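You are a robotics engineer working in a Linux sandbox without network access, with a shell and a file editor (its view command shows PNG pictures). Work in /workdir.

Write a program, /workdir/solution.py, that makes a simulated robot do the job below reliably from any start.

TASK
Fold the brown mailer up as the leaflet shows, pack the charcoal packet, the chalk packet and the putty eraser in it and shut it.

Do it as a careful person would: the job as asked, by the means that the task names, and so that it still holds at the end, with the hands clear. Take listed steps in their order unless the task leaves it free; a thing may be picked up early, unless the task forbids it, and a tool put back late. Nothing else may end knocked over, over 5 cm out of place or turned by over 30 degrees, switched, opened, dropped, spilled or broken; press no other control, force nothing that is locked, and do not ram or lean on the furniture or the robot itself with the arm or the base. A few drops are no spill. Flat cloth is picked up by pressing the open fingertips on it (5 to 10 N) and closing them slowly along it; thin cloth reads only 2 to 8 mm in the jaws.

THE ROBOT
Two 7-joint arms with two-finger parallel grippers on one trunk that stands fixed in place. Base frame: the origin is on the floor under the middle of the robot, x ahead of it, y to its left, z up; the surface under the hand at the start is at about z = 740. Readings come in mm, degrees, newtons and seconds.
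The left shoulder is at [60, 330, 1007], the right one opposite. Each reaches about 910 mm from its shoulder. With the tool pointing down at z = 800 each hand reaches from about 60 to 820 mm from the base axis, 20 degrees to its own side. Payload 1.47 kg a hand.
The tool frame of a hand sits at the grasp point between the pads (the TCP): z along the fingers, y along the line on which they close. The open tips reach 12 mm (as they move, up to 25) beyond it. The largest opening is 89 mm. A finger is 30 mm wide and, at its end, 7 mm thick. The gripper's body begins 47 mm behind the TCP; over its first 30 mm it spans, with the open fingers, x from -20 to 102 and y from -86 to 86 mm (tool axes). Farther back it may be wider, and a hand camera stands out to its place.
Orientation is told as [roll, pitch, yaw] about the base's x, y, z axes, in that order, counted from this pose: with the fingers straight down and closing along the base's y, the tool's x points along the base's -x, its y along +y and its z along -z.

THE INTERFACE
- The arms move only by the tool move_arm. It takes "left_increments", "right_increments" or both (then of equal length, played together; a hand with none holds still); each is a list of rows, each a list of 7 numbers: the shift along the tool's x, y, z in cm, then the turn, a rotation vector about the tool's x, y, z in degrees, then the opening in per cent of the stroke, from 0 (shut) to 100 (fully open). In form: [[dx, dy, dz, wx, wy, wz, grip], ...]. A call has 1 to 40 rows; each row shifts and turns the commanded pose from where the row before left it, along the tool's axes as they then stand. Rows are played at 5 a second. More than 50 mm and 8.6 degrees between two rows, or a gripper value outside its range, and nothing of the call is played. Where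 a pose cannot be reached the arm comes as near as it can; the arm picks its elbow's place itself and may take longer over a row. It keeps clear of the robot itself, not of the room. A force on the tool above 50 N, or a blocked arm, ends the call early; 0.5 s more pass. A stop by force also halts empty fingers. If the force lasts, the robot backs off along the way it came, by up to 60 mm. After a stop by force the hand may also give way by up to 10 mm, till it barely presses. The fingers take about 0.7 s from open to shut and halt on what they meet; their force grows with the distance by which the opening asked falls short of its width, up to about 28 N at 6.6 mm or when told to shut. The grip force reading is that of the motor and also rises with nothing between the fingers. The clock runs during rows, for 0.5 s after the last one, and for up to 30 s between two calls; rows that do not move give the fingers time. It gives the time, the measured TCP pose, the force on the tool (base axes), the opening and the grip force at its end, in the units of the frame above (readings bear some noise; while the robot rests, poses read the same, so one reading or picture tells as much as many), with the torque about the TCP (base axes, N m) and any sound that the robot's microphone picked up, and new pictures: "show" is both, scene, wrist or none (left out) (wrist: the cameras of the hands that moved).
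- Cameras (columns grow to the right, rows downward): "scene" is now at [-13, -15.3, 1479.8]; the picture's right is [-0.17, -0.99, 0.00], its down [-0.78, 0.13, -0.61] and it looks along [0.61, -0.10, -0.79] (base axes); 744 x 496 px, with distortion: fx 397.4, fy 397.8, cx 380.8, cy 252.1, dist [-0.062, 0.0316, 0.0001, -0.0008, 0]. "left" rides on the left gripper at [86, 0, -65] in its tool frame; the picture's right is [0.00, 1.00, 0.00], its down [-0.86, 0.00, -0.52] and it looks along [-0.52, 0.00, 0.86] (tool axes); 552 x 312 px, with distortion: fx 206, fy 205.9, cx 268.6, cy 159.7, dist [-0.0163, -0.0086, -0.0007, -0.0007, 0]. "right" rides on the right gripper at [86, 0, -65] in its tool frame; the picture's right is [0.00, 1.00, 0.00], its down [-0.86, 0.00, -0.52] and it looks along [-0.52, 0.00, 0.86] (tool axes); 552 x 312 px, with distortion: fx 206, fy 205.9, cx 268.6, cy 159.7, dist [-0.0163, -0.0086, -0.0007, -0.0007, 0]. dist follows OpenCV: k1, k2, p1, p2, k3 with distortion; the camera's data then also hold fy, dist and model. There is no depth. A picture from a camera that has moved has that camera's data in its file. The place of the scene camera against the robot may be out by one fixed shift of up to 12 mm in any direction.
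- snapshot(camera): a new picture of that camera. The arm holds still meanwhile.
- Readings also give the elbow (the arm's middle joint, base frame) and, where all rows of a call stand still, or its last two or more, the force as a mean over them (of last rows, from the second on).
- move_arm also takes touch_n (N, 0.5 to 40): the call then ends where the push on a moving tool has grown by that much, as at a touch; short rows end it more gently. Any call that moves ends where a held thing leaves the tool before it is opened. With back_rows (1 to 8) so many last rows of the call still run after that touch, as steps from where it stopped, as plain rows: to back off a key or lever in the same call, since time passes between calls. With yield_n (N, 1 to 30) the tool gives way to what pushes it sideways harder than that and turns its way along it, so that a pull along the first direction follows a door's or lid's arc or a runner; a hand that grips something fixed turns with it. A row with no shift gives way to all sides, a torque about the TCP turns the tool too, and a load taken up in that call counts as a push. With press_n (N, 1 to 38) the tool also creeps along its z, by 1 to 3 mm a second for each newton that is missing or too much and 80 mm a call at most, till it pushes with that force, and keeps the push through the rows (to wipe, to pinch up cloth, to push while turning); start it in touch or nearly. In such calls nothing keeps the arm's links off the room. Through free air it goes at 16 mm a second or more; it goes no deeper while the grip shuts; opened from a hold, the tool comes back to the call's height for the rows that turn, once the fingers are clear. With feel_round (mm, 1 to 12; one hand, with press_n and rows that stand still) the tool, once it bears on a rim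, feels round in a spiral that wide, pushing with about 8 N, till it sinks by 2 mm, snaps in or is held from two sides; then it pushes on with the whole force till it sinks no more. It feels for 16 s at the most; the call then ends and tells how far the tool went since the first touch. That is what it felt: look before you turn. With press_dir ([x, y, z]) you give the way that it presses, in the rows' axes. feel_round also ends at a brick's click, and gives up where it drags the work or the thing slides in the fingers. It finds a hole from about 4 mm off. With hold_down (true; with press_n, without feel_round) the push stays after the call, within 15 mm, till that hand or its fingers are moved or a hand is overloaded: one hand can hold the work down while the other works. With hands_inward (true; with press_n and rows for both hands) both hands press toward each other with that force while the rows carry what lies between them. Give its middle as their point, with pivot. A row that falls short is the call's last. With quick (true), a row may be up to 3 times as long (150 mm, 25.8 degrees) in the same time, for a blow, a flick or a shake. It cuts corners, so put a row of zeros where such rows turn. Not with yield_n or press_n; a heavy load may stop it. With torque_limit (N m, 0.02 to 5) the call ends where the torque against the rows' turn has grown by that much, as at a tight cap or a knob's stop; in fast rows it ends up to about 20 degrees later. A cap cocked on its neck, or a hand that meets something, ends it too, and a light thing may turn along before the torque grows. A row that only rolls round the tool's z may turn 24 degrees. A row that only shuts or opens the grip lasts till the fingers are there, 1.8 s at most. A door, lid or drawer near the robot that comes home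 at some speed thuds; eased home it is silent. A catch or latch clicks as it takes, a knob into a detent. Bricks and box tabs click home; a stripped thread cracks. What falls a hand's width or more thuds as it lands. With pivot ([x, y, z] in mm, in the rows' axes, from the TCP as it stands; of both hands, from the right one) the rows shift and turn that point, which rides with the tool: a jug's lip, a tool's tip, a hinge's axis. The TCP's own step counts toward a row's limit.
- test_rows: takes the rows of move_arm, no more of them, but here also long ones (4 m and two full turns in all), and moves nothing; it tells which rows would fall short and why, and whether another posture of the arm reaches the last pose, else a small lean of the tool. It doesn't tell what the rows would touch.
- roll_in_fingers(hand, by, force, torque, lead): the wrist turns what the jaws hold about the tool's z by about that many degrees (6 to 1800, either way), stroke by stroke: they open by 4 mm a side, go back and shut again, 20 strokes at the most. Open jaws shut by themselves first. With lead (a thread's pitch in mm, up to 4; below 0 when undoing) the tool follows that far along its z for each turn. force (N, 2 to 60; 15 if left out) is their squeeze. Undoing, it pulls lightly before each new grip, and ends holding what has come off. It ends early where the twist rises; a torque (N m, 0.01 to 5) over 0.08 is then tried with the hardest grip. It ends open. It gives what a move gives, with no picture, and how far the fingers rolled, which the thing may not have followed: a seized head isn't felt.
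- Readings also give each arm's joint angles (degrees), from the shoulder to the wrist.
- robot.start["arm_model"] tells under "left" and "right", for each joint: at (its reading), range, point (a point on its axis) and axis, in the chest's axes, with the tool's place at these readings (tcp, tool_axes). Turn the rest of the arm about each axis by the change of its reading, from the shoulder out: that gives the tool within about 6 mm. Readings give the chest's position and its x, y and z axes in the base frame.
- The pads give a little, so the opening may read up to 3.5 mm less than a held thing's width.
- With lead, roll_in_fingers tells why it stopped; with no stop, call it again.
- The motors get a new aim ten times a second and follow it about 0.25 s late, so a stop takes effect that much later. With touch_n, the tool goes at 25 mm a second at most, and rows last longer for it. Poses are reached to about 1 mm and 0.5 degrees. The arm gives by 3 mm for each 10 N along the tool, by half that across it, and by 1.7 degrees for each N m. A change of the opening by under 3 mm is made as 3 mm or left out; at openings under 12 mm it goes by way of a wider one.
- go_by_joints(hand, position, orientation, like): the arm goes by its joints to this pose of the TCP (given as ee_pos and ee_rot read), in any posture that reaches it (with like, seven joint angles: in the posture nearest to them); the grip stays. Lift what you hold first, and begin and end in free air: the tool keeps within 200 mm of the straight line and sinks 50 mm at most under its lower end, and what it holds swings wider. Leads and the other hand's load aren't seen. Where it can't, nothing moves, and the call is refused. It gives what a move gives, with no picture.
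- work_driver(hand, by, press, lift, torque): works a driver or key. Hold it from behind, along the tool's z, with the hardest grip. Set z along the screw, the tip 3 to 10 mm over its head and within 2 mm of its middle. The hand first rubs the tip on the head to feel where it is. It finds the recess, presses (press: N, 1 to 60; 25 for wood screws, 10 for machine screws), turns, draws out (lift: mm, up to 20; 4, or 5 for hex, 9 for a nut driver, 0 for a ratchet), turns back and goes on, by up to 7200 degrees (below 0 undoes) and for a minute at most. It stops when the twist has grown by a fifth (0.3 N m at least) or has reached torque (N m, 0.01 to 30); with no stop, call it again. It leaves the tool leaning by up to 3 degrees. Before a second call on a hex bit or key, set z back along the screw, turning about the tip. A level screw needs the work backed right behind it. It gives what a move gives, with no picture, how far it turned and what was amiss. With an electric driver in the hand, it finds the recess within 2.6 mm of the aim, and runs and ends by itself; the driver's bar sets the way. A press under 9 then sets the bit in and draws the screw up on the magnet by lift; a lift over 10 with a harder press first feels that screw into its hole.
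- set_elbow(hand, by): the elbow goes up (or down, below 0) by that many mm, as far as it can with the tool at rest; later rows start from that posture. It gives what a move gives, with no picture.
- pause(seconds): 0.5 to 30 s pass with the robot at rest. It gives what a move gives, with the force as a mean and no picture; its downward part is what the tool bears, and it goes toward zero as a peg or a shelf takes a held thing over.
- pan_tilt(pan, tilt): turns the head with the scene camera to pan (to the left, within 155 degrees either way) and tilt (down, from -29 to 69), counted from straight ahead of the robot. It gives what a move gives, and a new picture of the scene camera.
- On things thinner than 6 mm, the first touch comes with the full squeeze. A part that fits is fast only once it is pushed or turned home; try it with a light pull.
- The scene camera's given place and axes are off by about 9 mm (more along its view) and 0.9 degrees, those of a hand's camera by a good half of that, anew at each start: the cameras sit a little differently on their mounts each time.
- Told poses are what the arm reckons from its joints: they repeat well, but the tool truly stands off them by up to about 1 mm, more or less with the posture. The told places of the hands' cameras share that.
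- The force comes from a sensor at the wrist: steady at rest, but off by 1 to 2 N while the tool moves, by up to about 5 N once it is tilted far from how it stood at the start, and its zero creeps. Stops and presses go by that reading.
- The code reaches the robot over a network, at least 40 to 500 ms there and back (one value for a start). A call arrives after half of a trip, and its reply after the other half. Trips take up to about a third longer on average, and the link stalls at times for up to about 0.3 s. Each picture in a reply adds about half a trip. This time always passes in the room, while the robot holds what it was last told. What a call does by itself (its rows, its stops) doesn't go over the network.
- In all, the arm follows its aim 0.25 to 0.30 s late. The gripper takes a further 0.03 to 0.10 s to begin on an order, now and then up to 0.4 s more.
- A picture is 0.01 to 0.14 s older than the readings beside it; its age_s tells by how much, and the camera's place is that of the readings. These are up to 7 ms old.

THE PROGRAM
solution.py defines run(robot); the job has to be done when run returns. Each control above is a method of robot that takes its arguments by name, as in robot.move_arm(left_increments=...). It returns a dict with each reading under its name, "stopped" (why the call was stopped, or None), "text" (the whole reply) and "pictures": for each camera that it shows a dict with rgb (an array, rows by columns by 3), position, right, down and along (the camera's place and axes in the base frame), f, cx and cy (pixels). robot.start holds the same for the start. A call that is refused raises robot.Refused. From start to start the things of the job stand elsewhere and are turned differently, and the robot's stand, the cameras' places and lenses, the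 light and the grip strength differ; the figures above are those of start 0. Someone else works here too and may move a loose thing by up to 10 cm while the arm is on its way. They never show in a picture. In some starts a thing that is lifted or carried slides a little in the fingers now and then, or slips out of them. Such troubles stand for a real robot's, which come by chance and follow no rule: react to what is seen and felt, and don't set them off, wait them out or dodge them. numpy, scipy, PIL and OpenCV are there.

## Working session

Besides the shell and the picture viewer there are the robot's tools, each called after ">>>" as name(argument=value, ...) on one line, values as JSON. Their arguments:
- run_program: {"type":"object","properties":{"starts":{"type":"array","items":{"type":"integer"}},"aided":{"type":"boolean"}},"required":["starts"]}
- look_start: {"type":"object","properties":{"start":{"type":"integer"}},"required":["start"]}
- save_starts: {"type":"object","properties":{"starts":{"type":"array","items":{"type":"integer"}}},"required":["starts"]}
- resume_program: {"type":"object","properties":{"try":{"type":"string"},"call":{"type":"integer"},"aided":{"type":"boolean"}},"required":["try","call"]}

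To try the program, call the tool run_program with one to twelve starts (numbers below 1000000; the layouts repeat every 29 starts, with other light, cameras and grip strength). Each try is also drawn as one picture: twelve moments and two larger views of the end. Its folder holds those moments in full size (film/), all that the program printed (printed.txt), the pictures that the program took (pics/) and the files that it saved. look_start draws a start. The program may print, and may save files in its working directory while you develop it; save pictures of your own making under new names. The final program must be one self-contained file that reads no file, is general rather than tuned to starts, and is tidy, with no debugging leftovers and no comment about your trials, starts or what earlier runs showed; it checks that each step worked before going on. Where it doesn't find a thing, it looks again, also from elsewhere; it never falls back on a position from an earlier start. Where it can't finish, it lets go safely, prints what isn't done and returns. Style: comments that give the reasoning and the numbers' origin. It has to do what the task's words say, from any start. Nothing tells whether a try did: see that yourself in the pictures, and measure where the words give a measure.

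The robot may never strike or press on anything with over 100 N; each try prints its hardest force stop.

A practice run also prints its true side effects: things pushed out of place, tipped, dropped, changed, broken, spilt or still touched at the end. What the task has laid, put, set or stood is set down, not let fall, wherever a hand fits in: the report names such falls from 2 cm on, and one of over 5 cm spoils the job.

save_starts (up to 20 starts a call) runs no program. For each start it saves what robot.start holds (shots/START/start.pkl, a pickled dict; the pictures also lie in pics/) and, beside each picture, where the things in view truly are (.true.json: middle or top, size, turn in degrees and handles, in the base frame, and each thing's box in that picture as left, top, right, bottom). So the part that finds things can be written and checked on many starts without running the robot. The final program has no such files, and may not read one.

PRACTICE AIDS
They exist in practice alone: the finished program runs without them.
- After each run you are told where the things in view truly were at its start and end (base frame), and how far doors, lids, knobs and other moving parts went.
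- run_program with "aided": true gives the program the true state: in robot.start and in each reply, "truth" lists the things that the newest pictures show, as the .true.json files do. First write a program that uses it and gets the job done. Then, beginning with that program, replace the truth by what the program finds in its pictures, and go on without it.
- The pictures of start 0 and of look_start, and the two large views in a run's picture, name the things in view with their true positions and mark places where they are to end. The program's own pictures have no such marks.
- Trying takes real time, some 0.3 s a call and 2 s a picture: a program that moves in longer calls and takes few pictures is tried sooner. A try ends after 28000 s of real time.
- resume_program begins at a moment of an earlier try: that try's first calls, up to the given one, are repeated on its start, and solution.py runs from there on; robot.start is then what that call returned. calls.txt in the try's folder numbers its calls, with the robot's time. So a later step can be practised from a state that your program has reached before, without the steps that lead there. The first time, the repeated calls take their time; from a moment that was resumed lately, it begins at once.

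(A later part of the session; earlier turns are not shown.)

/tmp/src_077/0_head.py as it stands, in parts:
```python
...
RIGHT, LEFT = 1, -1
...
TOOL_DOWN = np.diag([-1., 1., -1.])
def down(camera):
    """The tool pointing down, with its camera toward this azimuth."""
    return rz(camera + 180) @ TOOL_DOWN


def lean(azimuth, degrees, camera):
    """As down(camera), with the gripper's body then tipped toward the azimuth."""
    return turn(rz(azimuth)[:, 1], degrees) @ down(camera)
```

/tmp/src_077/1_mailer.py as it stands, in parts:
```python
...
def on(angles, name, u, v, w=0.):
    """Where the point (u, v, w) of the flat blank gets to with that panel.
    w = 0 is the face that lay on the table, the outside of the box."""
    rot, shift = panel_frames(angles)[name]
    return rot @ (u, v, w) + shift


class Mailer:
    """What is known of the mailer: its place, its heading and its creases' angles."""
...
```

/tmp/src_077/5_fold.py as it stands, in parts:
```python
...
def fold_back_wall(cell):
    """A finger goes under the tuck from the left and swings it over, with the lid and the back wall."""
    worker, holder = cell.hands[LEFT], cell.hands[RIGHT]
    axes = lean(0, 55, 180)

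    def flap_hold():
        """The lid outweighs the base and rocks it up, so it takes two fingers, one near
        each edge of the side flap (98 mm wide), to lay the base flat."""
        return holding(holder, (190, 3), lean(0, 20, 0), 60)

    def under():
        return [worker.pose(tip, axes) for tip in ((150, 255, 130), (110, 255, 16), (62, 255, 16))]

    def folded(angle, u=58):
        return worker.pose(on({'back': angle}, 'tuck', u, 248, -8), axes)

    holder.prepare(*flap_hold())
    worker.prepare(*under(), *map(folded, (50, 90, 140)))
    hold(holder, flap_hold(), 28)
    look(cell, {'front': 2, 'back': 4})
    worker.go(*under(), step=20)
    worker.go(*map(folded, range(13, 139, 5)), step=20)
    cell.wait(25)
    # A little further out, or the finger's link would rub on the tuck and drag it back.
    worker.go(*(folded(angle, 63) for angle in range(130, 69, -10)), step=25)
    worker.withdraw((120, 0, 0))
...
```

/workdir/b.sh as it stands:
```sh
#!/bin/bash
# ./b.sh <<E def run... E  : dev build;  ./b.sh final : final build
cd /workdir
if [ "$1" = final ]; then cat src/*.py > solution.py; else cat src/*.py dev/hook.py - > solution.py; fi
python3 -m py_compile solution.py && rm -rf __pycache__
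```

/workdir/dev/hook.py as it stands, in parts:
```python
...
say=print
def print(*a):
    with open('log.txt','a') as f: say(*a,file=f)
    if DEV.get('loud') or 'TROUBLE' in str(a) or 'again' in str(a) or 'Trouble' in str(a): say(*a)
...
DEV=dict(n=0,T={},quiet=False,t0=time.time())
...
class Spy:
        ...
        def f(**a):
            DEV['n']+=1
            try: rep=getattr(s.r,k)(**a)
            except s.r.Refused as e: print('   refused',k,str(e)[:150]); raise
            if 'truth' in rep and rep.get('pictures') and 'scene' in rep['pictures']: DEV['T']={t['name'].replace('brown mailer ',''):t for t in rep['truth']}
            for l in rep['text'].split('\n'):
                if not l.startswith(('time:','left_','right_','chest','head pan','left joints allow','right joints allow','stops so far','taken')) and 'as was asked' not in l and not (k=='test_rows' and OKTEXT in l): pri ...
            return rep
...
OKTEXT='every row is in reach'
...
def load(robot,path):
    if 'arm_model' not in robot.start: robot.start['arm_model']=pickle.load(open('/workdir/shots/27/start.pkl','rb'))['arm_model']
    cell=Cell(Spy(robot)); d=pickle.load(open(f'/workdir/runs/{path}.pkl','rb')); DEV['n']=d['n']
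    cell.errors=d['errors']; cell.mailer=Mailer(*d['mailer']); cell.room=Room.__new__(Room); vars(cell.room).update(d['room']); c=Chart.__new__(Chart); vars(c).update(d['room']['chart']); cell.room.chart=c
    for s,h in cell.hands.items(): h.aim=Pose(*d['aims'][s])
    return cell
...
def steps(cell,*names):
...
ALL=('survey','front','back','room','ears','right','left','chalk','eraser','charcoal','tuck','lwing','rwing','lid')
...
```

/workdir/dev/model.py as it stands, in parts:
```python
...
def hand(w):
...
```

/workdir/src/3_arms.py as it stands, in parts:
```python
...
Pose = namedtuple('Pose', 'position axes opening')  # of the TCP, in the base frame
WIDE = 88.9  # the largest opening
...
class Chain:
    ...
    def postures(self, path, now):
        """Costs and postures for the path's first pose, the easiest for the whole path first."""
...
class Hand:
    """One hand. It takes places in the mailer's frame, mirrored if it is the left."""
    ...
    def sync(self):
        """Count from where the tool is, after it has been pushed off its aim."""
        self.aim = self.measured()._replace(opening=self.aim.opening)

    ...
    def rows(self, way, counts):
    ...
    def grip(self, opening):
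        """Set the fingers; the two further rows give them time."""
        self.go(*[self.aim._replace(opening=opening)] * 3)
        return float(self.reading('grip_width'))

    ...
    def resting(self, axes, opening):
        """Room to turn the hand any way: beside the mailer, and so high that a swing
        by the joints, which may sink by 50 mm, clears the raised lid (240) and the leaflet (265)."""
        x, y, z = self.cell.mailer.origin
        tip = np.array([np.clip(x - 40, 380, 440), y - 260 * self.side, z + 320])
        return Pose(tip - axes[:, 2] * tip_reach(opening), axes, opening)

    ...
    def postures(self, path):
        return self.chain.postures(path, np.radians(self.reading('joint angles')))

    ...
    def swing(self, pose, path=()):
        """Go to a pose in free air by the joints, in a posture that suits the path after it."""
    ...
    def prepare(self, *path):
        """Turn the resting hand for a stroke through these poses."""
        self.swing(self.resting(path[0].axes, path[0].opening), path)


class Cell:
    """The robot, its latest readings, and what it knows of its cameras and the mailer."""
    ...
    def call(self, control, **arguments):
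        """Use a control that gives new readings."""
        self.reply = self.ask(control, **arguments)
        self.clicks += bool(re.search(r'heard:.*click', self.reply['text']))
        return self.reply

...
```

View /workdir/runs/082_start33/film.png

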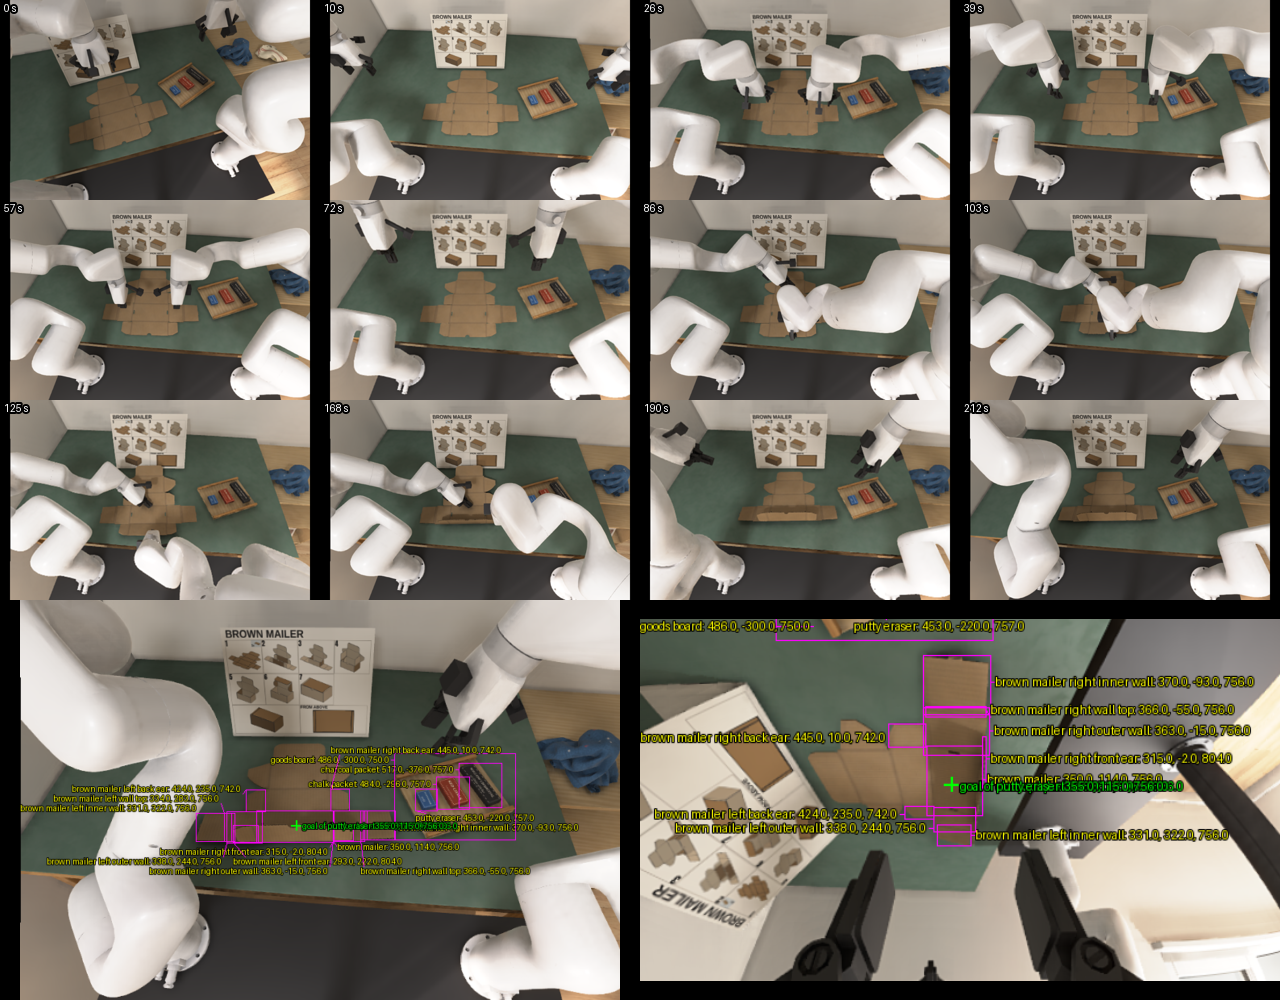

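```bash
cd /workdir && for r in runs/07[5-7]_start*; do [ -f $r/state_front.pkl ] && python3 - <<E
import pickle,numpy as np
d=pickle.load(open('$r/state_front.pkl','rb')); e=pickle.load(open('$r/state_survey.pkl','rb')); print('$r',np.round(e['mailer'][0][:2]),round(e['mailer'][1]),np.round(d['mailer'][0][:2]),round(d['mailer'][1]),end=' ')
E
grep -h held $r/log.txt | sed -n 2p | cut -c1-150; done; sed -n 89,135p runs/082_start34/calls.txt | tr '\n' ';'
```

```text
[100] held r[190.4  -2.3   6.3]F[-0.1 -0.5 20.4] l[ 57.4 -92.9 136. ]F[ 5.9 -1.4  2.6] F80 L12 Ro3 Rt3 Rbe-4 d[ 2.9 -3.9] 1.4
[107] held r[190.9  -3.2   6.3]F[-1.3  0.8 20.9] l[ 55.4 -94.  134.7]F[0.4 0.4 1.6] F79 L9 Rbe-2 d[-0.3 -0.3] -0.2
[107] held r[190.4  -1.6   6.8]F[ 0.4 -0.8 20.5] l[ 56.8 -91.6 135.8]F[3.2 0.3 1.5] F79 L11 Ro3 Rt2 Rbe-5 d[ 1.8 -7.3] 2.3
[106] held r[191.5  -3.2   6.3]F[ 0.1 -0.2 20. ] l[ 56.8 -94.  136.3]F[2.5 1.  1.5] F79 L10 Ro3 Rt2 Rbe-4 d[  1.8 -10. ] 3.1
[108] held r[190.   -4.    6.3]F[ 0.8 -0.3 19.7] l[ 55.2 -91.7 135.7]F[-0.6 -1.1  2.3] F79 L8 d[-0.6 -2.6] 0.3
[100] held r[191.8  -2.2   6.3]F[-1.3  1.1 19.8] l[ 53.3 -92.3 135.7]F[-0.8  0.2  0.3] F79 L9 Rbe-2 d[-1.1  0.9] -0.2
[106] held r[190.9  -7.1   6.9]F[-1.1  0.4 19.3] l[ 55.  -93.  135.4]F[-1.9  1.1  1. ] F80 Rt-4 Ri4 d[0.6 6.7] -3.6
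[99] held r[192.1  -4.8   6.1]F[-1.5 -0.  20. ] l[ 53.4 -91.9 135.7]F[-1.9  0.7  1.4] F79 L8 Rbe-3 d[-0.1 -1.7] 0.2
runs/076_start1 [379. 185.] -77 [375. 184.] -77 [104] held r[190.6   2.5   6.8]F[-0.2 -2.1 28.5] l[ 59.5 -87.6 140.5]F[ 4.1 -0.1  1.4] F79 L11 Ro3 Rt3 Rbe-5 d[ 0.  -0.2] 0.3
runs/076_start10 [476. 118.] -84 [472. 120.] -84 [111] held r[191.9   3.6   6.9]F[-0.7 -0.6 27.8] l[ 60.2 -89.  140.3]F[2.5 0.6 1. ] F78 L9 Ro3 Rt3 Rbe-4 d[1.7 0.6] 0.2
runs/076_start17 [344. 220.] -77 [343. 218.] -76 [109] held r[191.2   2.2   7. ]F[-0.1 -2.  28.1] l[ 59.2 -88.8 140.2]F[3.8 0.5 2.1] F79 L11 Ro3 Rt3 Rbe-5 d[ 0.2 -1.8] 0.4
runs/076_start6 [401. 246.] -82 [397. 246.] -81 [109] held r[191.3   3.5   7.9]F[-0.8 -2.4 28.2] l[ 60.2 -89.9 140. ]F[2.  1.4 2.4] F80 L10 Ro3 Rt3 Rbe-4 d[ 0.4 -1.3] 0.2
runs/077_start10 [475. 119.] -84 [471. 121.] -84 [110] held r[192.2   3.5   7.3]F[-1.3 -3.3 27.9] l[ 59.4 -86.7 140.2]F[2.9 1.1 1.2] F79 L10 Ro3 Rt3 Ri2 Rbe-4 d[1.9 0.4] 0.1
runs/077_start17 [355. 220.] -81 [351. 220.] -81 [110] held r[191.8   3.    6.9]F[ 0.4 -1.8 27.6] l[ 59.4 -87.7 141.6]F[3.  1.2 1.6] F79 L11 Ro3 Rt3 Rbe-5 d[ 0.3 -0.8] 0.3
runs/077_start2 [442. 134.] -87 [437. 136.] -87 [104] held r[192.    3.1   7.3]F[ 0.7 -2.1 28.8] l[ 60.5 -87.6 139.6]F[ 4.5  1.8 -0.3] F79 L10 Ro3 Rt3 Rbe-4 d[ 0.6 -1.1] 0.3
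runs/077_start3 [429. 211.] -84 [423. 211.] -84 [111] held r[191.9   2.7   7. ]F[-0.4 -2.1 28.2] l[ 59.7 -86.6 141. ]F[3.5 0.2 1.8] F78 L11 Ro3 Rt3 Rbe-4 d[-0. -0.] 0.1
89 200.6 s snapshot;90 201.1 s snapshot;91 203.1 s move_arm;92 205.4 s move_arm;93 207.5 s move_arm;94 209.6 s move_arm;95 211.4 s move_arm;96 219.0 s go_by_joints;97 219.3 s test_rows;98 226.0 s go_by_joints;99 226.3 s test_rows;100 228.5 s go_by_joints;101 228.8 s test_rows;102 230.1 s go_by_joints;103 230.5 s test_rows;104 233.9 s go_by_joints;105 234.4 s test_rows;106 237.7 s move_arm;107 239.8 s move_arm;108 241.5 s move_arm;109 243.2 s move_arm;110 243.6 s snapshot;111 244.1 s snapshot;112 244.6 s snapshot;113 250.8 s move_arm;114 257.1 s move_arm;115 263.4 s move_arm;116 266.0 s move_arm;117 268.4 s move_arm;118 270.3 s move_arm;119 272.8 s move_arm;120 274.7 s move_arm;121 276.7 s move_arm;122 278.0 s go_by_joints;123 278.3 s test_rows;124 282.8 s go_by_joints;125 283.1 s test_rows;126 285.3 s go_by_joints;127 285.6 s test_rows;128 286.8 s go_by_joints;129 287.2 s test_rows;130 290.7 s go_by_joints;131 291.1 s test_rows;132 294.3 s move_arm;133 296.4 s move_arm;134 298.1 s move_arm;135 300.4 s move_arm;
```

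View /workdir/runs/082_start34/film.png

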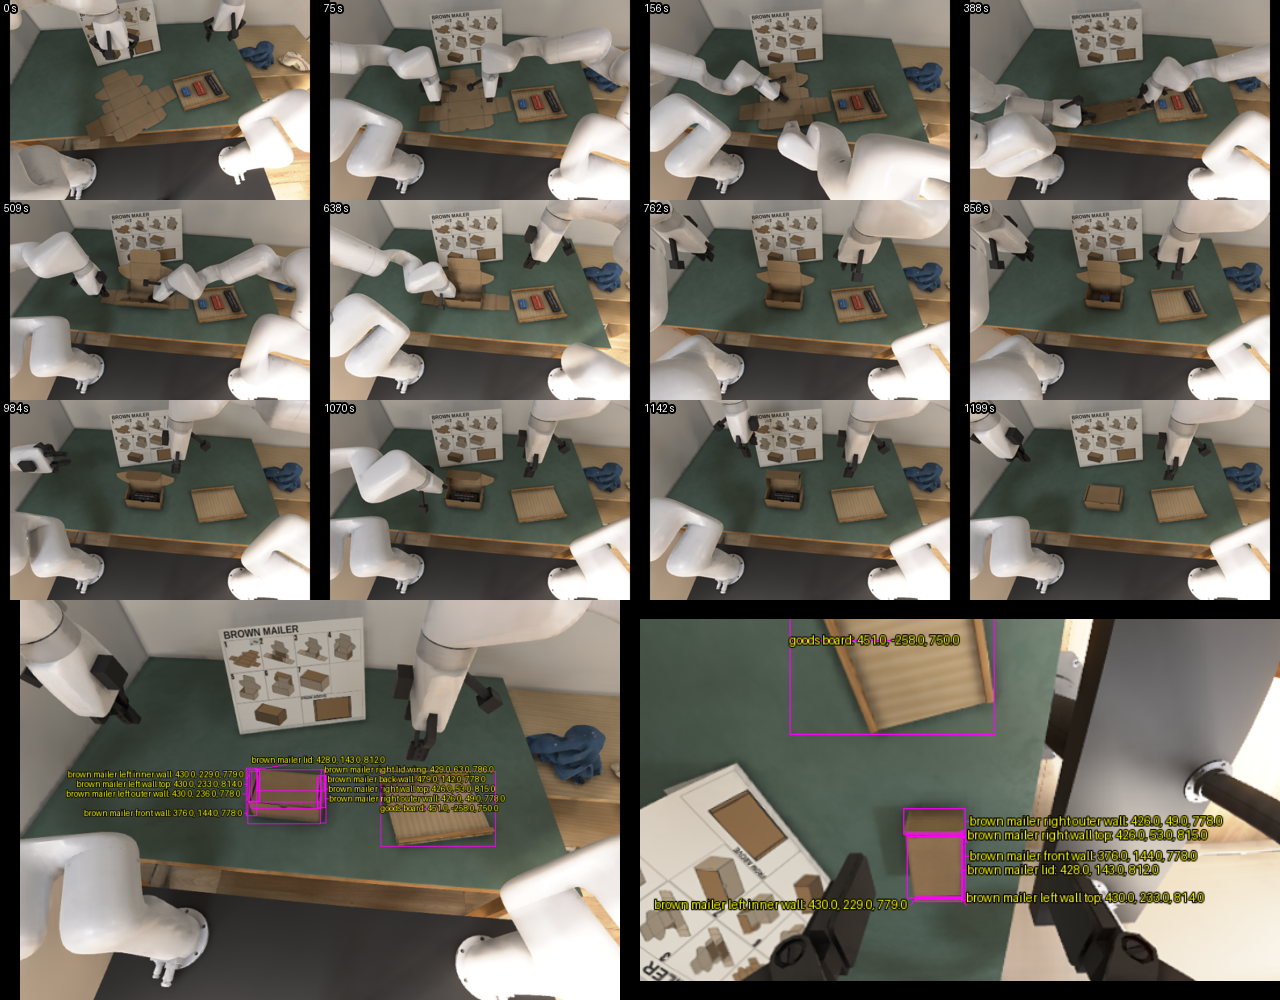

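```bash
cd /workdir && ./b.sh <<'E'
def run(robot):
    cell=Cell(robot); hand=cell.hands[LEFT]
    cell.hands[RIGHT].swing(Pose(np.array([380.,-420,1000]),down(0),WIDE))
    for x,y,yaw in ((352,114,-85),(335,110,-85),(335,170,-80),(335,230,-78),(350,150,-95),(470,120,-85)):
        cell.mailer=Mailer((x,y,740),yaw)
        for sw in (0,25):
            def under(): return [hand.pose(tip,lean(0,55,180)) for tip in ((150,255,130),(110,255,16),(62,255,16))]
            def folded(a,u=58):
                az=np.interp(a,(70,130),(0,sw))
                return hand.pose(on({'back':a},'tuck',u,248,-8),lean(az,55,az+180))
            path=[*under(),*map(folded,(30,50,70,90,110,125,140))]
            pose=hand.resting(path[0].axes,0); 
            if hand.aim.opening>1: hand.grip(0)
            ta=Rotation.from_matrix(pose.axes@TOOL_DOWN).as_euler('xyz',degrees=True)
            for cost,j in hand.postures([pose,*path])[:2]:
                try: cell.call('go_by_joints',hand='left',position=pose.position.tolist(),orientation=ta.tolist(),like=j.tolist())
                except Trouble as e: say(x,y,yaw,sw,'refused'); continue
                hand.sync(); t=robot.test_rows(left_increments=hand.rows(path,[1]*len(path)))['text']
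                say(x,y,yaw,sw,f'{cost:.1f}',j.round(),'OK' if OKTEXT in t else t[:330])
                if OKTEXT in t: break
E
```

```text
(no output)
```

>>> run_program(starts=[4], aided=true)

```text
start 4: the program ran to its end; ended at 84 s after 32 calls; force stops 0; side effects: none; picture: runs/083_start4/film.png
truly, at the start (base frame, mm): brown mailer middle [362.0, 104.0, 741.0], turned -87.0 degrees; charcoal packet middle [517.0, -375.0, 757.0], turned -154.0 degrees; brown mailer inside top [366.0, 104.0, 743.0], turned -87.0 degrees; chalk packet middle [484.0, -296.0, 757.0], turned -158.0 degrees; putty eraser middle [453.0, -220.0, 757.0], turned -161.0 degrees; goods board middle [486.0, -300.0, 750.0], turned -157.0 degrees; brown mailer back wall middle [450.0, 109.0, 741.0], turned to -0.0 degrees (shut 90.0, open 0.0); brown mailer lid middle [536.0, 114.0, 741.0], turned to -0.0 degrees (shut 90.0, open 0.0); brown mailer right back ear middle [455.0, -4.0, 741.0], turned to 0.0 degrees (shut 90.0, open 0.0); brown mailer right lid wing middle [541.0, 5.0, 741.0], turned to 0.0 degrees (shut 90.0, open 0.0); brown mailer left back ear middle [441.0, 221.0, 741.0], turned to 0.0 degrees (shut 90.0, open 0.0); brown mailer right outer wall middle [369.0, -26.0, 741.0], turned to -0.0 degrees (shut 90.0, open 0.0); brown mailer left lid wing middle [528.0, 223.0, 741.0], turned to 0.0 degrees (shut 90.0, open 0.0); brown mailer tuck flap middle [618.0, 119.0, 741.0], turned to -0.0 degrees (shut 90.0, open 0.0); brown mailer left outer wall middle [354.0, 233.0, 741.0], turned to -0.0 degrees (shut 90.0, open 0.0); brown mailer right wall top middle [372.0, -66.0, 741.0], turned to 0.0 degrees (shut 90.0, open 0.0)
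truly, at the end (base frame, mm): brown mailer middle [362.0, 104.0, 741.0], turned -87.0 degrees; charcoal packet middle [517.0, -375.0, 757.0], turned -154.0 degrees; brown mailer inside top [366.0, 104.0, 743.0], turned -87.0 degrees; chalk packet middle [484.0, -296.0, 757.0], turned -158.0 degrees; putty eraser middle [453.0, -220.0, 757.0], turned -161.0 degrees; goods board middle [486.0, -300.0, 750.0], turned -157.0 degrees; brown mailer left inner wall middle [349.0, 312.0, 741.0], turned to 0.0 degrees (shut 90.0, open 0.0); brown mailer left wall top middle [351.0, 273.0, 741.0], turned to 0.0 degrees (shut 90.0, open 0.0); brown mailer left back ear middle [441.0, 221.0, 741.0], turned to 0.0 degrees (shut 90.0, open 0.0); brown mailer left outer wall middle [354.0, 233.0, 741.0], turned to -0.0 degrees (shut 90.0, open 0.0); brown mailer left lid wing middle [528.0, 223.0, 741.0], turned to 0.0 degrees (shut 90.0, open 0.0); brown mailer right inner wall middle [374.0, -105.0, 741.0], turned to 0.0 degrees (shut 90.0, open 0.0); brown mailer left front ear middle [268.0, 211.0, 741.0], turned to -0.0 degrees (shut 90.0, open 0.0); brown mailer right wall top middle [372.0, -66.0, 741.0], turned to 0.0 degrees (shut 90.0, open 0.0); brown mailer back wall middle [450.0, 109.0, 741.0], turned to -0.0 degrees (shut 90.0, open 0.0)
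truly, parts that move: brown mailer back wall turns from 90 (shut) to 0 (open) degrees: -0 at the start, -0 to -0 on the way, -0 at the end; brown mailer lid turns from 90 (shut) to 0 (open) degrees: -0 at the start, -0 to -0 on the way, -0 at the end; brown mailer right back ear turns from 90 (shut) to 0 (open) degrees: 0 at the start, 0 to 0 on the way, 0 at the end; brown mailer right lid wing turns from 90 (shut) to 0 (open) degrees: 0 at the start, 0 to 0 on the way, 0 at the end; brown mailer left back ear turns from 90 (shut) to 0 (open) degrees: 0 at the start, 0 to 0 on the way, 0 at the end; brown mailer right outer wall turns from 90 (shut) to 0 (open) degrees: -0 at the start, -0 to -0 on the way, -0 at the end; brown mailer left lid wing turns from 90 (shut) to 0 (open) degrees: 0 at the start, 0 to 0 on the way, 0 at the end; brown mailer tuck flap turns from 90 (shut) to 0 (open) degrees: -0 at the start, -0 to -0 on the way, -0 at the end
352 114 -85 0 15.6 [ 116.   13. -162.  122.   44.  109. -133.] left hand would fall short: row 10 (row 10: the arm would meet the robot's body; short by 22.0 mm and 0.0 degrees; another posture of the arm reaches the last pose)
352 114 -85 0 16.7 [  55.   36. -117.  119.   56.  131. -150.] left hand would fall short: row 10 (row 10: the arm would meet the robot's body; short by 19.0 mm and 0.0 degrees; another posture of the arm reaches the last pose)
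352 114 -85 25 2.7 [-132.   56.  114.  127.    6.   83.  -90.] OK
335 110 -85 0 35.7 [ -91.   29.   68.  102. -155.  -85.   67.] left hand would fall short: row 10 (row 10: the arm would meet the robot's body; short by 14.0 mm and 0.0 degrees; another posture of the arm reaches the last pose)
335 110 -85 0 37.3 [-92.  71. 111. 101. 164. -82. 115.] left hand would fall short: row 10 (row 10: the arm would meet the robot's body; short by 29.0 mm and 0.0 degrees; another posture of the arm reaches the last pose)
335 110 -85 25 3.4 [-133.   56.  114.  128.    6.   83.  -90.] OK
335 170 -80 0 17.5 [  43.   31. -111.  114.   54.  129. -150.] left hand would fall short: row 10 (row 10: the arm would meet the robot's body; short by 26.0 mm and 0.0 degrees; another posture of the arm reaches the last pose)
335 170 -80 0 22.1 [  35.   42. -111.  113.   58.  139. -157.] left hand would fall short: row 10 (row 10: the arm would meet the robot's body; short by 22.0 mm and 0.0 degrees; another posture of the arm reaches the last pose)
335 170 -80 25 3.4 [-138.   49.  110.  122.   10.   87.  -97.] OK
335 230 -78 0 13.6 [ 113.   -1. -169.  109.   39.  110. -134.] OK
335 230 -78 25 2.9 [-134.   45.  101.  112.    9.   92. -101.] OK
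350 150 -95 0 3.9 [-123.   49.  104.  114.    7.   96. -101.] OK
350 150 -95 25 0.4 [-123.   49.  104.  114.    7.   96. -101.] OK
470 120 -85 0 1.5 [-122.   49.  107.  119.    9.   82.  -93.] OK
470 120 -85 25 0.2 [-122.   49.  107.  119.    9.   82.  -93.] OK
```

```bash
cd /workdir && python3 - <<'E'
p='src/5_fold.py'; s=open(p).read()
s=s.replace("""    worker, holder = cell.hands[LEFT], cell.hands[RIGHT]
    axes = lean(0, 55, 180)

    def flap_hold""","""    worker, holder = cell.hands[LEFT], cell.hands[RIGHT]

    def flap_hold""")
s=s.replace("""        return [worker.pose(tip, axes) for tip in ((150, 255, 130), (110, 255, 16), (62, 255, 16))]

    def folded(angle, u=58):
        return worker.pose(on({'back': angle}, 'tuck', u, 248, -8), axes)
""","""        return [worker.pose(tip, lean(0, 55, 180)) for tip in ((150, 255, 130), (110, 255, 16), (62, 255, 16))]

    def folded(angle, u=58):
        \"\"\"As the tuck comes over toward the robot, the wrist trails behind, clear of the shoulder.\"\"\"
        azimuth = np.interp(angle, (70, 130), (0, 25))
        return worker.pose(on({'back': angle}, 'tuck', u, 248, -8), lean(azimuth, 55, azimuth + 180))
""")
s=s.replace("worker.prepare(*under(), *map(folded, (50, 90, 140)))","worker.prepare(*under(), *map(folded, (50, 80, 110, 140)))")
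open(p,'w').write(s)
E
cat >> dev/hook.py <<'E'
_postures=Hand.postures
def postures(self,path):
    r=_postures(self,path)
    if not r or r[0][0]>8: print(f"[{DEV['n']}] STRAIN {self.name[0]} {r[0][0] if r else -1:.0f}",' < '.join(f.name for f in traceback.extract_stack()[-3:-7:-1]))
    return r
Hand.postures=postures
E
./b.sh <<'E'
def run(robot):
    DEV['aided']=True
    steps(Cell(Spy(robot)),*ALL)
E
```

```text
(no output)
```

>>> run_program(starts=[4,5,14,16,18,19], aided=true)

```text
start 4: the program ran to its end; ended at 1122 s after 519 calls; force stops 0; side effects: none; picture: runs/084_start4/film.png
truly, at the start (base frame, mm): brown mailer middle [362.0, 104.0, 741.0], turned -87.0 degrees; charcoal packet middle [517.0, -375.0, 757.0], turned -154.0 degrees; brown mailer inside top [366.0, 104.0, 743.0], turned -87.0 degrees; chalk packet middle [484.0, -296.0, 757.0], turned -158.0 degrees; putty eraser middle [453.0, -220.0, 757.0], turned -161.0 degrees; goods board middle [486.0, -300.0, 750.0], turned -157.0 degrees; brown mailer back wall middle [450.0, 109.0, 741.0], turned to -0.0 degrees (shut 90.0, open 0.0); brown mailer lid middle [536.0, 114.0, 741.0], turned to -0.0 degrees (shut 90.0, open 0.0); brown mailer right back ear middle [455.0, -4.0, 741.0], turned to 0.0 degrees (shut 90.0, open 0.0); brown mailer right lid wing middle [541.0, 5.0, 741.0], turned to 0.0 degrees (shut 90.0, open 0.0); brown mailer left back ear middle [441.0, 221.0, 741.0], turned to 0.0 degrees (shut 90.0, open 0.0); brown mailer right outer wall middle [369.0, -26.0, 741.0], turned to -0.0 degrees (shut 90.0, open 0.0); brown mailer left lid wing middle [528.0, 223.0, 741.0], turned to 0.0 degrees (shut 90.0, open 0.0); brown mailer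 tuck flap middle [618.0, 119.0, 741.0], turned to -0.0 degrees (shut 90.0, open 0.0); brown mailer left outer wall middle [354.0, 233.0, 741.0], turned to -0.0 degrees (shut 90.0, open 0.0); brown mailer right wall top middle [372.0, -66.0, 741.0], turned to 0.0 degrees (shut 90.0, open 0.0)
truly, at the end (base frame, mm): brown mailer middle [415.0, 105.0, 741.0], turned -92.0 degrees; brown mailer right wall top middle [412.0, 15.0, 815.0], turned to 84.9 degrees (shut 90.0, open 0.0); brown mailer left wall top middle [418.0, 195.0, 815.0], turned to 87.4 degrees (shut 90.0, open 0.0); brown mailer right outer wall middle [412.0, 12.0, 778.0], turned to 89.6 degrees (shut 90.0, open 0.0); brown mailer left outer wall middle [418.0, 199.0, 778.0], turned to 89.6 degrees (shut 90.0, open 0.0); brown mailer left inner wall middle [418.0, 191.0, 779.0], turned to 92.1 degrees (shut 90.0, open 0.0); brown mailer lid middle [415.0, 105.0, 812.0], turned to 91.4 degrees (shut 90.0, open 0.0); goods board middle [486.0, -300.0, 750.0], turned -157.0 degrees; brown mailer front wall middle [363.0, 107.0, 778.0], turned to 89.3 degrees (shut 90.0, open 0.0); brown mailer back wall middle [466.0, 104.0, 778.0], turned to 91.0 degrees (shut 90.0, open 0.0)
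truly, parts that move: brown mailer back wall turns from 90 (shut) to 0 (open) degrees: -0 at the start, -0 to 91.1 on the way, 91 at the end; brown mailer lid turns from 90 (shut) to 0 (open) degrees: -0 at the start, -2.9 to 91.5 on the way, 91.4 at the end; brown mailer right back ear turns from 90 (shut) to 0 (open) degrees: 0 at the start, -3.7 to 140.3 on the way, 89.5 at the end; brown mailer right lid wing turns from 90 (shut) to 0 (open) degrees: 0 at the start, 0 to 163 on the way, 96.9 at the end; brown mailer left back ear turns from 90 (shut) to 0 (open) degrees: 0 at the start, -1.3 to 135.5 on the way, 89.5 at the end; brown mailer right outer wall turns from 90 (shut) to 0 (open) degrees: -0 at the start, -0 to 90.2 on the way, 89.6 at the end; brown mailer left lid wing turns from 90 (shut) to 0 (open) degrees: 0 at the start, -5.8 to 159.5 on the way, 94.4 at the end; brown mailer tuck flap turns from 90 (shut) to 0 (open) degrees: -0 at the start, -0 to 131.5 on the way, 88.3 at the end
ALL DONE

start 5: the program ran to its end; ended at 919 s after 529 calls; force stops 0; side effects: none; picture: runs/084_start5/film.png
truly, at the start (base frame, mm): brown mailer middle [346.0, 113.0, 741.0], turned -64.0 degrees; charcoal packet middle [468.0, -338.0, 757.0], turned -164.0 degrees; brown mailer inside top [350.0, 115.0, 743.0], turned -64.0 degrees; chalk packet middle [450.0, -254.0, 757.0], turned -168.0 degrees; putty eraser middle [432.0, -174.0, 757.0], turned -171.0 degrees; brown mailer back wall middle [425.0, 152.0, 741.0], turned to -0.0 degrees (shut 90.0, open 0.0); brown mailer lid middle [503.0, 190.0, 741.0], turned to -0.0 degrees (shut 90.0, open 0.0); brown mailer right back ear middle [474.0, 50.0, 741.0], turned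 to 0.0 degrees (shut 90.0, open 0.0); brown mailer right lid wing middle [550.0, 92.0, 741.0], turned to 0.0 degrees (shut 90.0, open 0.0); brown mailer left back ear middle [374.0, 253.0, 741.0], turned to 0.0 degrees (shut 90.0, open 0.0); brown mailer right outer wall middle [404.0, -3.0, 741.0], turned to -0.0 degrees (shut 90.0, open 0.0); brown mailer left lid wing middle [454.0, 288.0, 741.0], turned to 0.0 degrees (shut 90.0, open 0.0); brown mailer tuck flap middle [577.0, 227.0, 741.0], turned to -0.0 degrees (shut 90.0, open 0.0); brown mailer right wall top middle [421.0, -39.0, 741.0], turned to 0.0 degrees (shut 90.0, open 0.0); goods board middle [451.0, -258.0, 750.0], turned -168.0 degrees; brown mailer left outer wall middle [289.0, 230.0, 741.0], turned to -0.0 degrees (shut 90.0, open 0.0)
truly, at the end (base frame, mm): brown mailer middle [431.0, 139.0, 741.0], turned -90.0 degrees; brown mailer right wall top middle [430.0, 49.0, 815.0], turned to 85.8 degrees (shut 90.0, open 0.0); brown mailer left wall top middle [432.0, 230.0, 815.0], turned to 89.8 degrees (shut 90.0, open 0.0); brown mailer right outer wall middle [430.0, 46.0, 778.0], turned to 89.6 degrees (shut 90.0, open 0.0); brown mailer left outer wall middle [432.0, 233.0, 778.0], turned to 89.6 degrees (shut 90.0, open 0.0); brown mailer left inner wall middle [432.0, 226.0, 779.0], turned to 89.6 degrees (shut 90.0, open 0.0); goods board middle [451.0, -258.0, 750.0], turned -168.0 degrees; brown mailer lid middle [431.0, 139.0, 813.0], turned to 91.2 degrees (shut 90.0, open 0.0); brown mailer front wall middle [379.0, 140.0, 778.0], turned to 89.3 degrees (shut 90.0, open 0.0); brown mailer back wall middle [482.0, 139.0, 778.0], turned to 91.0 degrees (shut 90.0, open 0.0)
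truly, parts that move: brown mailer back wall turns from 90 (shut) to 0 (open) degrees: -0 at the start, -0 to 91.1 on the way, 91 at the end; brown mailer lid turns from 90 (shut) to 0 (open) degrees: -0 at the start, -3.1 to 91.5 on the way, 91.2 at the end; brown mailer right back ear turns from 90 (shut) to 0 (open) degrees: 0 at the start, -5 to 138.1 on the way, 89.5 at the end; brown mailer right lid wing turns from 90 (shut) to 0 (open) degrees: 0 at the start, 0 to 160.3 on the way, 95.4 at the end; brown mailer left back ear turns from 90 (shut) to 0 (open) degrees: 0 at the start, -1.1 to 136.3 on the way, 89.4 at the end; brown mailer right outer wall turns from 90 (shut) to 0 (open) degrees: -0 at the start, -0 to 90.3 on the way, 89.6 at the end; brown mailer left lid wing turns from 90 (shut) to 0 (open) degrees: 0 at the start, -6.9 to 158.6 on the way, 94.5 at the end; brown mailer tuck flap turns from 90 (shut) to 0 (open) degrees: -0 at the start, -0 to 130 on the way, 88.5 at the end
ALL DONE

start 14: the program ran to its end; ended at 913 s after 530 calls; force stops 0; side effects: none; picture: runs/084_start14/film.png
truly, at the start (base frame, mm): brown mailer middle [368.0, 105.0, 741.0], turned -100.0 degrees; charcoal packet middle [606.0, -259.0, 757.0], turned -80.0 degrees; brown mailer inside top [372.0, 105.0, 743.0], turned -100.0 degrees; chalk packet middle [521.0, -269.0, 757.0], turned -83.0 degrees; putty eraser middle [439.0, -279.0, 757.0], turned -87.0 degrees; goods board middle [525.0, -269.0, 750.0], turned -83.0 degrees; brown mailer right inner wall middle [330.0, -100.0, 741.0], turned to 0.0 degrees (shut 90.0, open 0.0); brown mailer right lid wing middle [519.0, -33.0, 741.0], turned to 0.0 degrees (shut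 90.0, open 0.0); brown mailer right wall top middle [338.0, -62.0, 741.0], turned to 0.0 degrees (shut 90.0, open 0.0); brown mailer right back ear middle [433.0, -21.0, 741.0], turned to 0.0 degrees (shut 90.0, open 0.0); brown mailer back wall middle [455.0, 89.0, 741.0], turned to -0.0 degrees (shut 90.0, open 0.0); brown mailer right outer wall middle [345.0, -23.0, 741.0], turned to -0.0 degrees (shut 90.0, open 0.0); brown mailer front wall middle [282.0, 121.0, 741.0], turned to 0.0 degrees (shut 90.0, open 0.0); brown mailer right front ear middle [263.0, 10.0, 741.0], turned to -0.0 degrees (shut 90.0, open 0.0); brown mailer lid middle [540.0, 74.0, 741.0], turned to -0.0 degrees (shut 90.0, open 0.0); brown mailer left back ear middle [474.0, 200.0, 741.0], turned to 0.0 degrees (shut 90.0, open 0.0)
truly, at the end (base frame, mm): brown mailer middle [429.0, 124.0, 741.0], turned -91.0 degrees; brown mailer right wall top middle [427.0, 34.0, 815.0], turned to 86.0 degrees (shut 90.0, open 0.0); brown mailer left wall top middle [432.0, 214.0, 815.0], turned to 88.0 degrees (shut 90.0, open 0.0); brown mailer right outer wall middle [427.0, 31.0, 778.0], turned to 89.6 degrees (shut 90.0, open 0.0); brown mailer left outer wall middle [432.0, 218.0, 778.0], turned to 89.6 degrees (shut 90.0, open 0.0); brown mailer left inner wall middle [431.0, 211.0, 779.0], turned to 91.4 degrees (shut 90.0, open 0.0); brown mailer lid middle [430.0, 124.0, 813.0], turned to 91.1 degrees (shut 90.0, open 0.0); goods board middle [525.0, -269.0, 750.0], turned -83.0 degrees; brown mailer front wall middle [377.0, 125.0, 778.0], turned to 89.3 degrees (shut 90.0, open 0.0); brown mailer back wall middle [480.0, 123.0, 778.0], turned to 91.0 degrees (shut 90.0, open 0.0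)
truly, parts that move: brown mailer right inner wall turns from 90 (shut) to 0 (open) degrees: 0 at the start, 0 to 109.3 on the way, 93.4 at the end; brown mailer right lid wing turns from 90 (shut) to 0 (open) degrees: 0 at the start, 0 to 160.1 on the way, 95.1 at the end; brown mailer right wall top turns from 90 (shut) to 0 (open) degrees: 0 at the start, -0.3 to 99 on the way, 86 at the end; brown mailer right back ear turns from 90 (shut) to 0 (open) degrees: 0 at the start, -4.7 to 139.5 on the way, 89.5 at the end; brown mailer back wall turns from 90 (shut) to 0 (open) degrees: -0 at the start, -0 to 91.1 on the way, 91 at the end; brown mailer right outer wall turns from 90 (shut) to 0 (open) degrees: -0 at the start, -0 to 90.3 on the way, 89.6 at the end; brown mailer front wall turns from 90 (shut) to 0 (open) degrees: 0 at the start, 0 to 133.2 on the way, 89.3 at the end; brown mailer right front ear turns from 90 (shut) to 0 (open) degrees: -0 at the start, -0 to 148.7 on the way, 89.5 at the end
ALL DONE

start 16: the program ran to its end; ended at 958 s after 508 calls; force stops 0; side effects: none; picture: runs/084_start16/film.png
truly, at the start (base frame, mm): brown mailer middle [440.0, 212.0, 741.0], turned -86.0 degrees; charcoal packet middle [608.0, -323.0, 757.0], turned -135.0 degrees; brown mailer inside top [444.0, 212.0, 743.0], turned -86.0 degrees; chalk packet middle [551.0, -258.0, 757.0], turned -139.0 degrees; putty eraser middle [496.0, -197.0, 757.0], turned -142.0 degrees; brown mailer right outer wall middle [449.0, 82.0, 741.0], turned to -0.0 degrees (shut 90.0, open 0.0); brown mailer right wall top middle [452.0, 42.0, 741.0], turned to 0.0 degrees (shut 90.0, open 0.0); brown mailer right back ear middle [535.0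, 105.0, 741.0], turned to 0.0 degrees (shut 90.0, open 0.0); brown mailer right front ear middle [362.0, 93.0, 741.0], turned to -0.0 degrees (shut 90.0, open 0.0); goods board middle [553.0, -261.0, 750.0], turned -139.0 degrees; brown mailer right inner wall middle [455.0, 3.0, 741.0], turned to 0.0 degrees (shut 90.0, open 0.0); brown mailer back wall middle [528.0, 218.0, 741.0], turned to -0.0 degrees (shut 90.0, open 0.0); brown mailer front wall middle [353.0, 205.0, 741.0], turned to -0.0 degrees (shut 90.0, open 0.0); brown mailer right lid wing middle [621.0, 115.0, 741.0], turned to 0.0 degrees (shut 90.0, open 0.0); brown mailer lid middle [614.0, 224.0, 741.0], turned to -0.0 degrees (shut 90.0, open 0.0); brown mailer left back ear middle [519.0, 330.0, 741.0], turned to 0.0 degrees (shut 90.0, open 0.0)
truly, at the end (base frame, mm): brown mailer middle [426.0, 108.0, 741.0], turned -90.0 degrees; brown mailer right wall top middle [427.0, 18.0, 815.0], turned to 84.5 degrees (shut 90.0, open 0.0); brown mailer left wall top middle [425.0, 198.0, 815.0], turned to 87.5 degrees (shut 90.0, open 0.0); brown mailer right outer wall middle [427.0, 15.0, 778.0], turned to 89.7 degrees (shut 90.0, open 0.0); brown mailer left outer wall middle [425.0, 202.0, 778.0], turned to 89.6 degrees (shut 90.0, open 0.0); brown mailer left inner wall middle [425.0, 195.0, 779.0], turned to 91.9 degrees (shut 90.0, open 0.0); brown mailer lid middle [426.0, 108.0, 812.0], turned to 91.3 degrees (shut 90.0, open 0.0); goods board middle [553.0, -261.0, 750.0], turned -139.0 degrees; brown mailer front wall middle [374.0, 108.0, 778.0], turned to 89.3 degrees (shut 90.0, open 0.0); brown mailer back wall middle [477.0, 109.0, 778.0], turned to 91.0 degrees (shut 90.0, open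 0.0)
truly, parts that move: brown mailer right outer wall turns from 90 (shut) to 0 (open) degrees: -0 at the start, -0 to 90.3 on the way, 89.7 at the end; brown mailer right wall top turns from 90 (shut) to 0 (open) degrees: 0 at the start, -0.3 to 99 on the way, 84.5 at the end; brown mailer right back ear turns from 90 (shut) to 0 (open) degrees: 0 at the start, -4.5 to 141.2 on the way, 89.5 at the end; brown mailer right front ear turns from 90 (shut) to 0 (open) degrees: -0 at the start, -0.1 to 146.8 on the way, 89.5 at the end; brown mailer right inner wall turns from 90 (shut) to 0 (open) degrees: 0 at the start, 0 to 108.8 on the way, 95 at the end; brown mailer back wall turns from 90 (shut) to 0 (open) degrees: -0 at the start, -0 to 91.1 on the way, 91 at the end; brown mailer front wall turns from 90 (shut) to 0 (open) degrees: -0 at the start, -0 to 133.9 on the way, 89.3 at the end; brown mailer right lid wing turns from 90 (shut) to 0 (open) degrees: 0 at the start, 0 to 158.8 on the way, 94.5 at the end
ALL DONE

start 18: the program ran to its end; ended at 1022 s after 525 calls; force stops 0; side effects: none; picture: runs/084_start18/film.png
truly, at the start (base frame, mm): brown mailer middle [382.0, 70.0, 741.0], turned -107.0 degrees; charcoal packet middle [571.0, -184.0, 757.0], turned -6.0 degrees; brown mailer inside top [386.0, 68.0, 743.0], turned -107.0 degrees; chalk packet middle [557.0, -269.0, 757.0], turned -9.0 degrees; putty eraser middle [544.0, -350.0, 757.0], turned -13.0 degrees; brown mailer left back ear middle [497.0, 153.0, 741.0], turned to 0.0 degrees (shut 90.0, open 0.0); brown mailer left outer wall middle [419.0, 194.0, 741.0], turned to -0.0 degrees (shut 90.0, open 0.0); brown mailer back wall middle [466.0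, 44.0, 741.0], turned to -0.0 degrees (shut 90.0, open 0.0); brown mailer left wall top middle [431.0, 232.0, 741.0], turned to 0.0 degrees (shut 90.0, open 0.0); brown mailer left lid wing middle [579.0, 124.0, 741.0], turned to 0.0 degrees (shut 90.0, open 0.0); brown mailer left front ear middle [331.0, 202.0, 741.0], turned to -0.0 degrees (shut 90.0, open 0.0); brown mailer left inner wall middle [442.0, 269.0, 741.0], turned to 0.0 degrees (shut 90.0, open 0.0); brown mailer lid middle [549.0, 19.0, 741.0], turned to -0.0 degrees (shut 90.0, open 0.0); brown mailer front wall middle [298.0, 95.0, 741.0], turned to -0.0 degrees (shut 90.0, open 0.0); goods board middle [558.0, -265.0, 750.0], turned -9.0 degrees; brown mailer right back ear middle [432.0, -63.0, 741.0], turned to 0.0 degrees (shut 90.0, open 0.0)
truly, at the end (base frame, mm): brown mailer right wall top middle [421.0, 42.0, 815.0], turned to 84.6 degrees (shut 90.0, open 0.0); brown mailer left wall top middle [426.0, 222.0, 814.0], turned to 91.6 degrees (shut 90.0, open 0.0); brown mailer right outer wall middle [420.0, 39.0, 778.0], turned to 89.6 degrees (shut 90.0, open 0.0); brown mailer left outer wall middle [426.0, 226.0, 778.0], turned to 89.6 degrees (shut 90.0, open 0.0); brown mailer left inner wall middle [426.0, 218.0, 779.0], turned to 87.9 degrees (shut 90.0, open 0.0); brown mailer lid middle [423.0, 132.0, 812.0], turned to 91.3 degrees (shut 90.0, open 0.0); brown mailer front wall middle [371.0, 134.0, 778.0], turned to 89.3 degrees (shut 90.0, open 0.0); goods board middle [558.0, -265.0, 750.0], turned -9.0 degrees; brown mailer back wall middle [474.0, 131.0, 778.0], turned to 91.0 degrees (shut 90.0, open 0.0)
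truly, parts that move: brown mailer left back ear turns from 90 (shut) to 0 (open) degrees: 0 at the start, -1.2 to 135.3 on the way, 89.4 at the end; brown mailer left outer wall turns from 90 (shut) to 0 (open) degrees: -0 at the start, -0 to 90.2 on the way, 89.6 at the end; brown mailer back wall turns from 90 (shut) to 0 (open) degrees: -0 at the start, -0 to 91.1 on the way, 91 at the end; brown mailer left wall top turns from 90 (shut) to 0 (open) degrees: 0 at the start, -0.1 to 99.2 on the way, 91.6 at the end; brown mailer left lid wing turns from 90 (shut) to 0 (open) degrees: 0 at the start, -5.8 to 157 on the way, 93.3 at the end; brown mailer left front ear turns from 90 (shut) to 0 (open) degrees: -0 at the start, -0 to 138.3 on the way, 89.4 at the end; brown mailer left inner wall turns from 90 (shut) to 0 (open) degrees: 0 at the start, 0 to 108.7 on the way, 87.9 at the end; brown mailer lid turns from 90 (shut) to 0 (open) degrees: -0 at the start, -2.7 to 91.5 on the way, 91.3 at the end
ALL DONE

start 19: the program ran to its end; ended at 974 s after 535 calls; force stops 0; side effects: none; picture: runs/084_start19/film.png
truly, at the start (base frame, mm): brown mailer middle [357.0, 189.0, 741.0], turned -72.0 degrees; charcoal packet middle [483.0, -201.0, 757.0], turned 7.0 degrees; brown mailer inside top [361.0, 190.0, 743.0], turned -72.0 degrees; chalk packet middle [488.0, -287.0, 757.0], turned 3.0 degrees; putty eraser middle [493.0, -369.0, 757.0], turned 0.0 degrees; brown mailer right back ear middle [474.0, 108.0, 741.0], turned to 0.0 degrees (shut 90.0, open 0.0); brown mailer right outer wall middle [397.0, 65.0, 741.0], turned to -0.0 degrees (shut 90.0, open 0.0); brown mailer right wall top middle [409.0, 27.0, 741.0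], turned to 0.0 degrees (shut 90.0, open 0.0); brown mailer back wall middle [441.0, 216.0, 741.0], turned to -0.0 degrees (shut 90.0, open 0.0); brown mailer right lid wing middle [556.0, 138.0, 741.0], turned to 0.0 degrees (shut 90.0, open 0.0); brown mailer right inner wall middle [421.0, -10.0, 741.0], turned to 0.0 degrees (shut 90.0, open 0.0); brown mailer right front ear middle [309.0, 55.0, 741.0], turned to -0.0 degrees (shut 90.0, open 0.0); brown mailer lid middle [523.0, 242.0, 741.0], turned to -0.0 degrees (shut 90.0, open 0.0); brown mailer front wall middle [274.0, 162.0, 741.0], turned to -0.0 degrees (shut 90.0, open 0.0); goods board middle [488.0, -283.0, 750.0], turned 3.0 degrees; brown mailer left back ear middle [405.0, 322.0, 741.0], turned to 0.0 degrees (shut 90.0, open 0.0)
truly, at the end (base frame, mm): brown mailer right wall top middle [399.0, 52.0, 815.0], turned to 83.3 degrees (shut 90.0, open 0.0); brown mailer left wall top middle [435.0, 229.0, 814.0], turned to 91.2 degrees (shut 90.0, open 0.0); brown mailer right outer wall middle [398.0, 49.0, 778.0], turned to 89.7 degrees (shut 90.0, open 0.0); brown mailer right lid wing middle [404.0, 63.0, 786.0], turned to 96.4 degrees (shut 90.0, open 0.0); brown mailer left outer wall middle [435.0, 232.0, 778.0], turned to 89.6 degrees (shut 90.0, open 0.0); brown mailer left inner wall middle [434.0, 225.0, 779.0], turned to 88.2 degrees (shut 90.0, open 0.0); brown mailer lid middle [417.0, 141.0, 812.0], turned to 91.4 degrees (shut 90.0, open 0.0); goods board middle [488.0, -283.0, 750.0], turned 3.0 degrees; brown mailer back wall middle [467.0, 131.0, 778.0], turned to 91.0 degrees (shut 90.0, open 0.0); brown mailer front wall middle [366.0, 151.0, 778.0], turned to 89.3 degrees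 (shut 90.0, open 0.0)
truly, parts that move: brown mailer right back ear turns from 90 (shut) to 0 (open) degrees: 0 at the start, -4.4 to 137.1 on the way, 89.5 at the end; brown mailer right outer wall turns from 90 (shut) to 0 (open) degrees: -0 at the start, -0 to 90.3 on the way, 89.7 at the end; brown mailer right wall top turns from 90 (shut) to 0 (open) degrees: 0 at the start, -0.3 to 98.1 on the way, 83.3 at the end; brown mailer back wall turns from 90 (shut) to 0 (open) degrees: -0 at the start, -0 to 91.1 on the way, 91 at the end; brown mailer right lid wing turns from 90 (shut) to 0 (open) degrees: 0 at the start, 0 to 161.6 on the way, 96.4 at the end; brown mailer right inner wall turns from 90 (shut) to 0 (open) degrees: 0 at the start, 0 to 109.7 on the way, 96.1 at the end; brown mailer right front ear turns from 90 (shut) to 0 (open) degrees: -0 at the start, -0 to 149.5 on the way, 89.5 at the end; brown mailer lid turns from 90 (shut) to 0 (open) degrees: -0 at the start, -2.6 to 91.5 on the way, 91.4 at the end
ALL DONE
```

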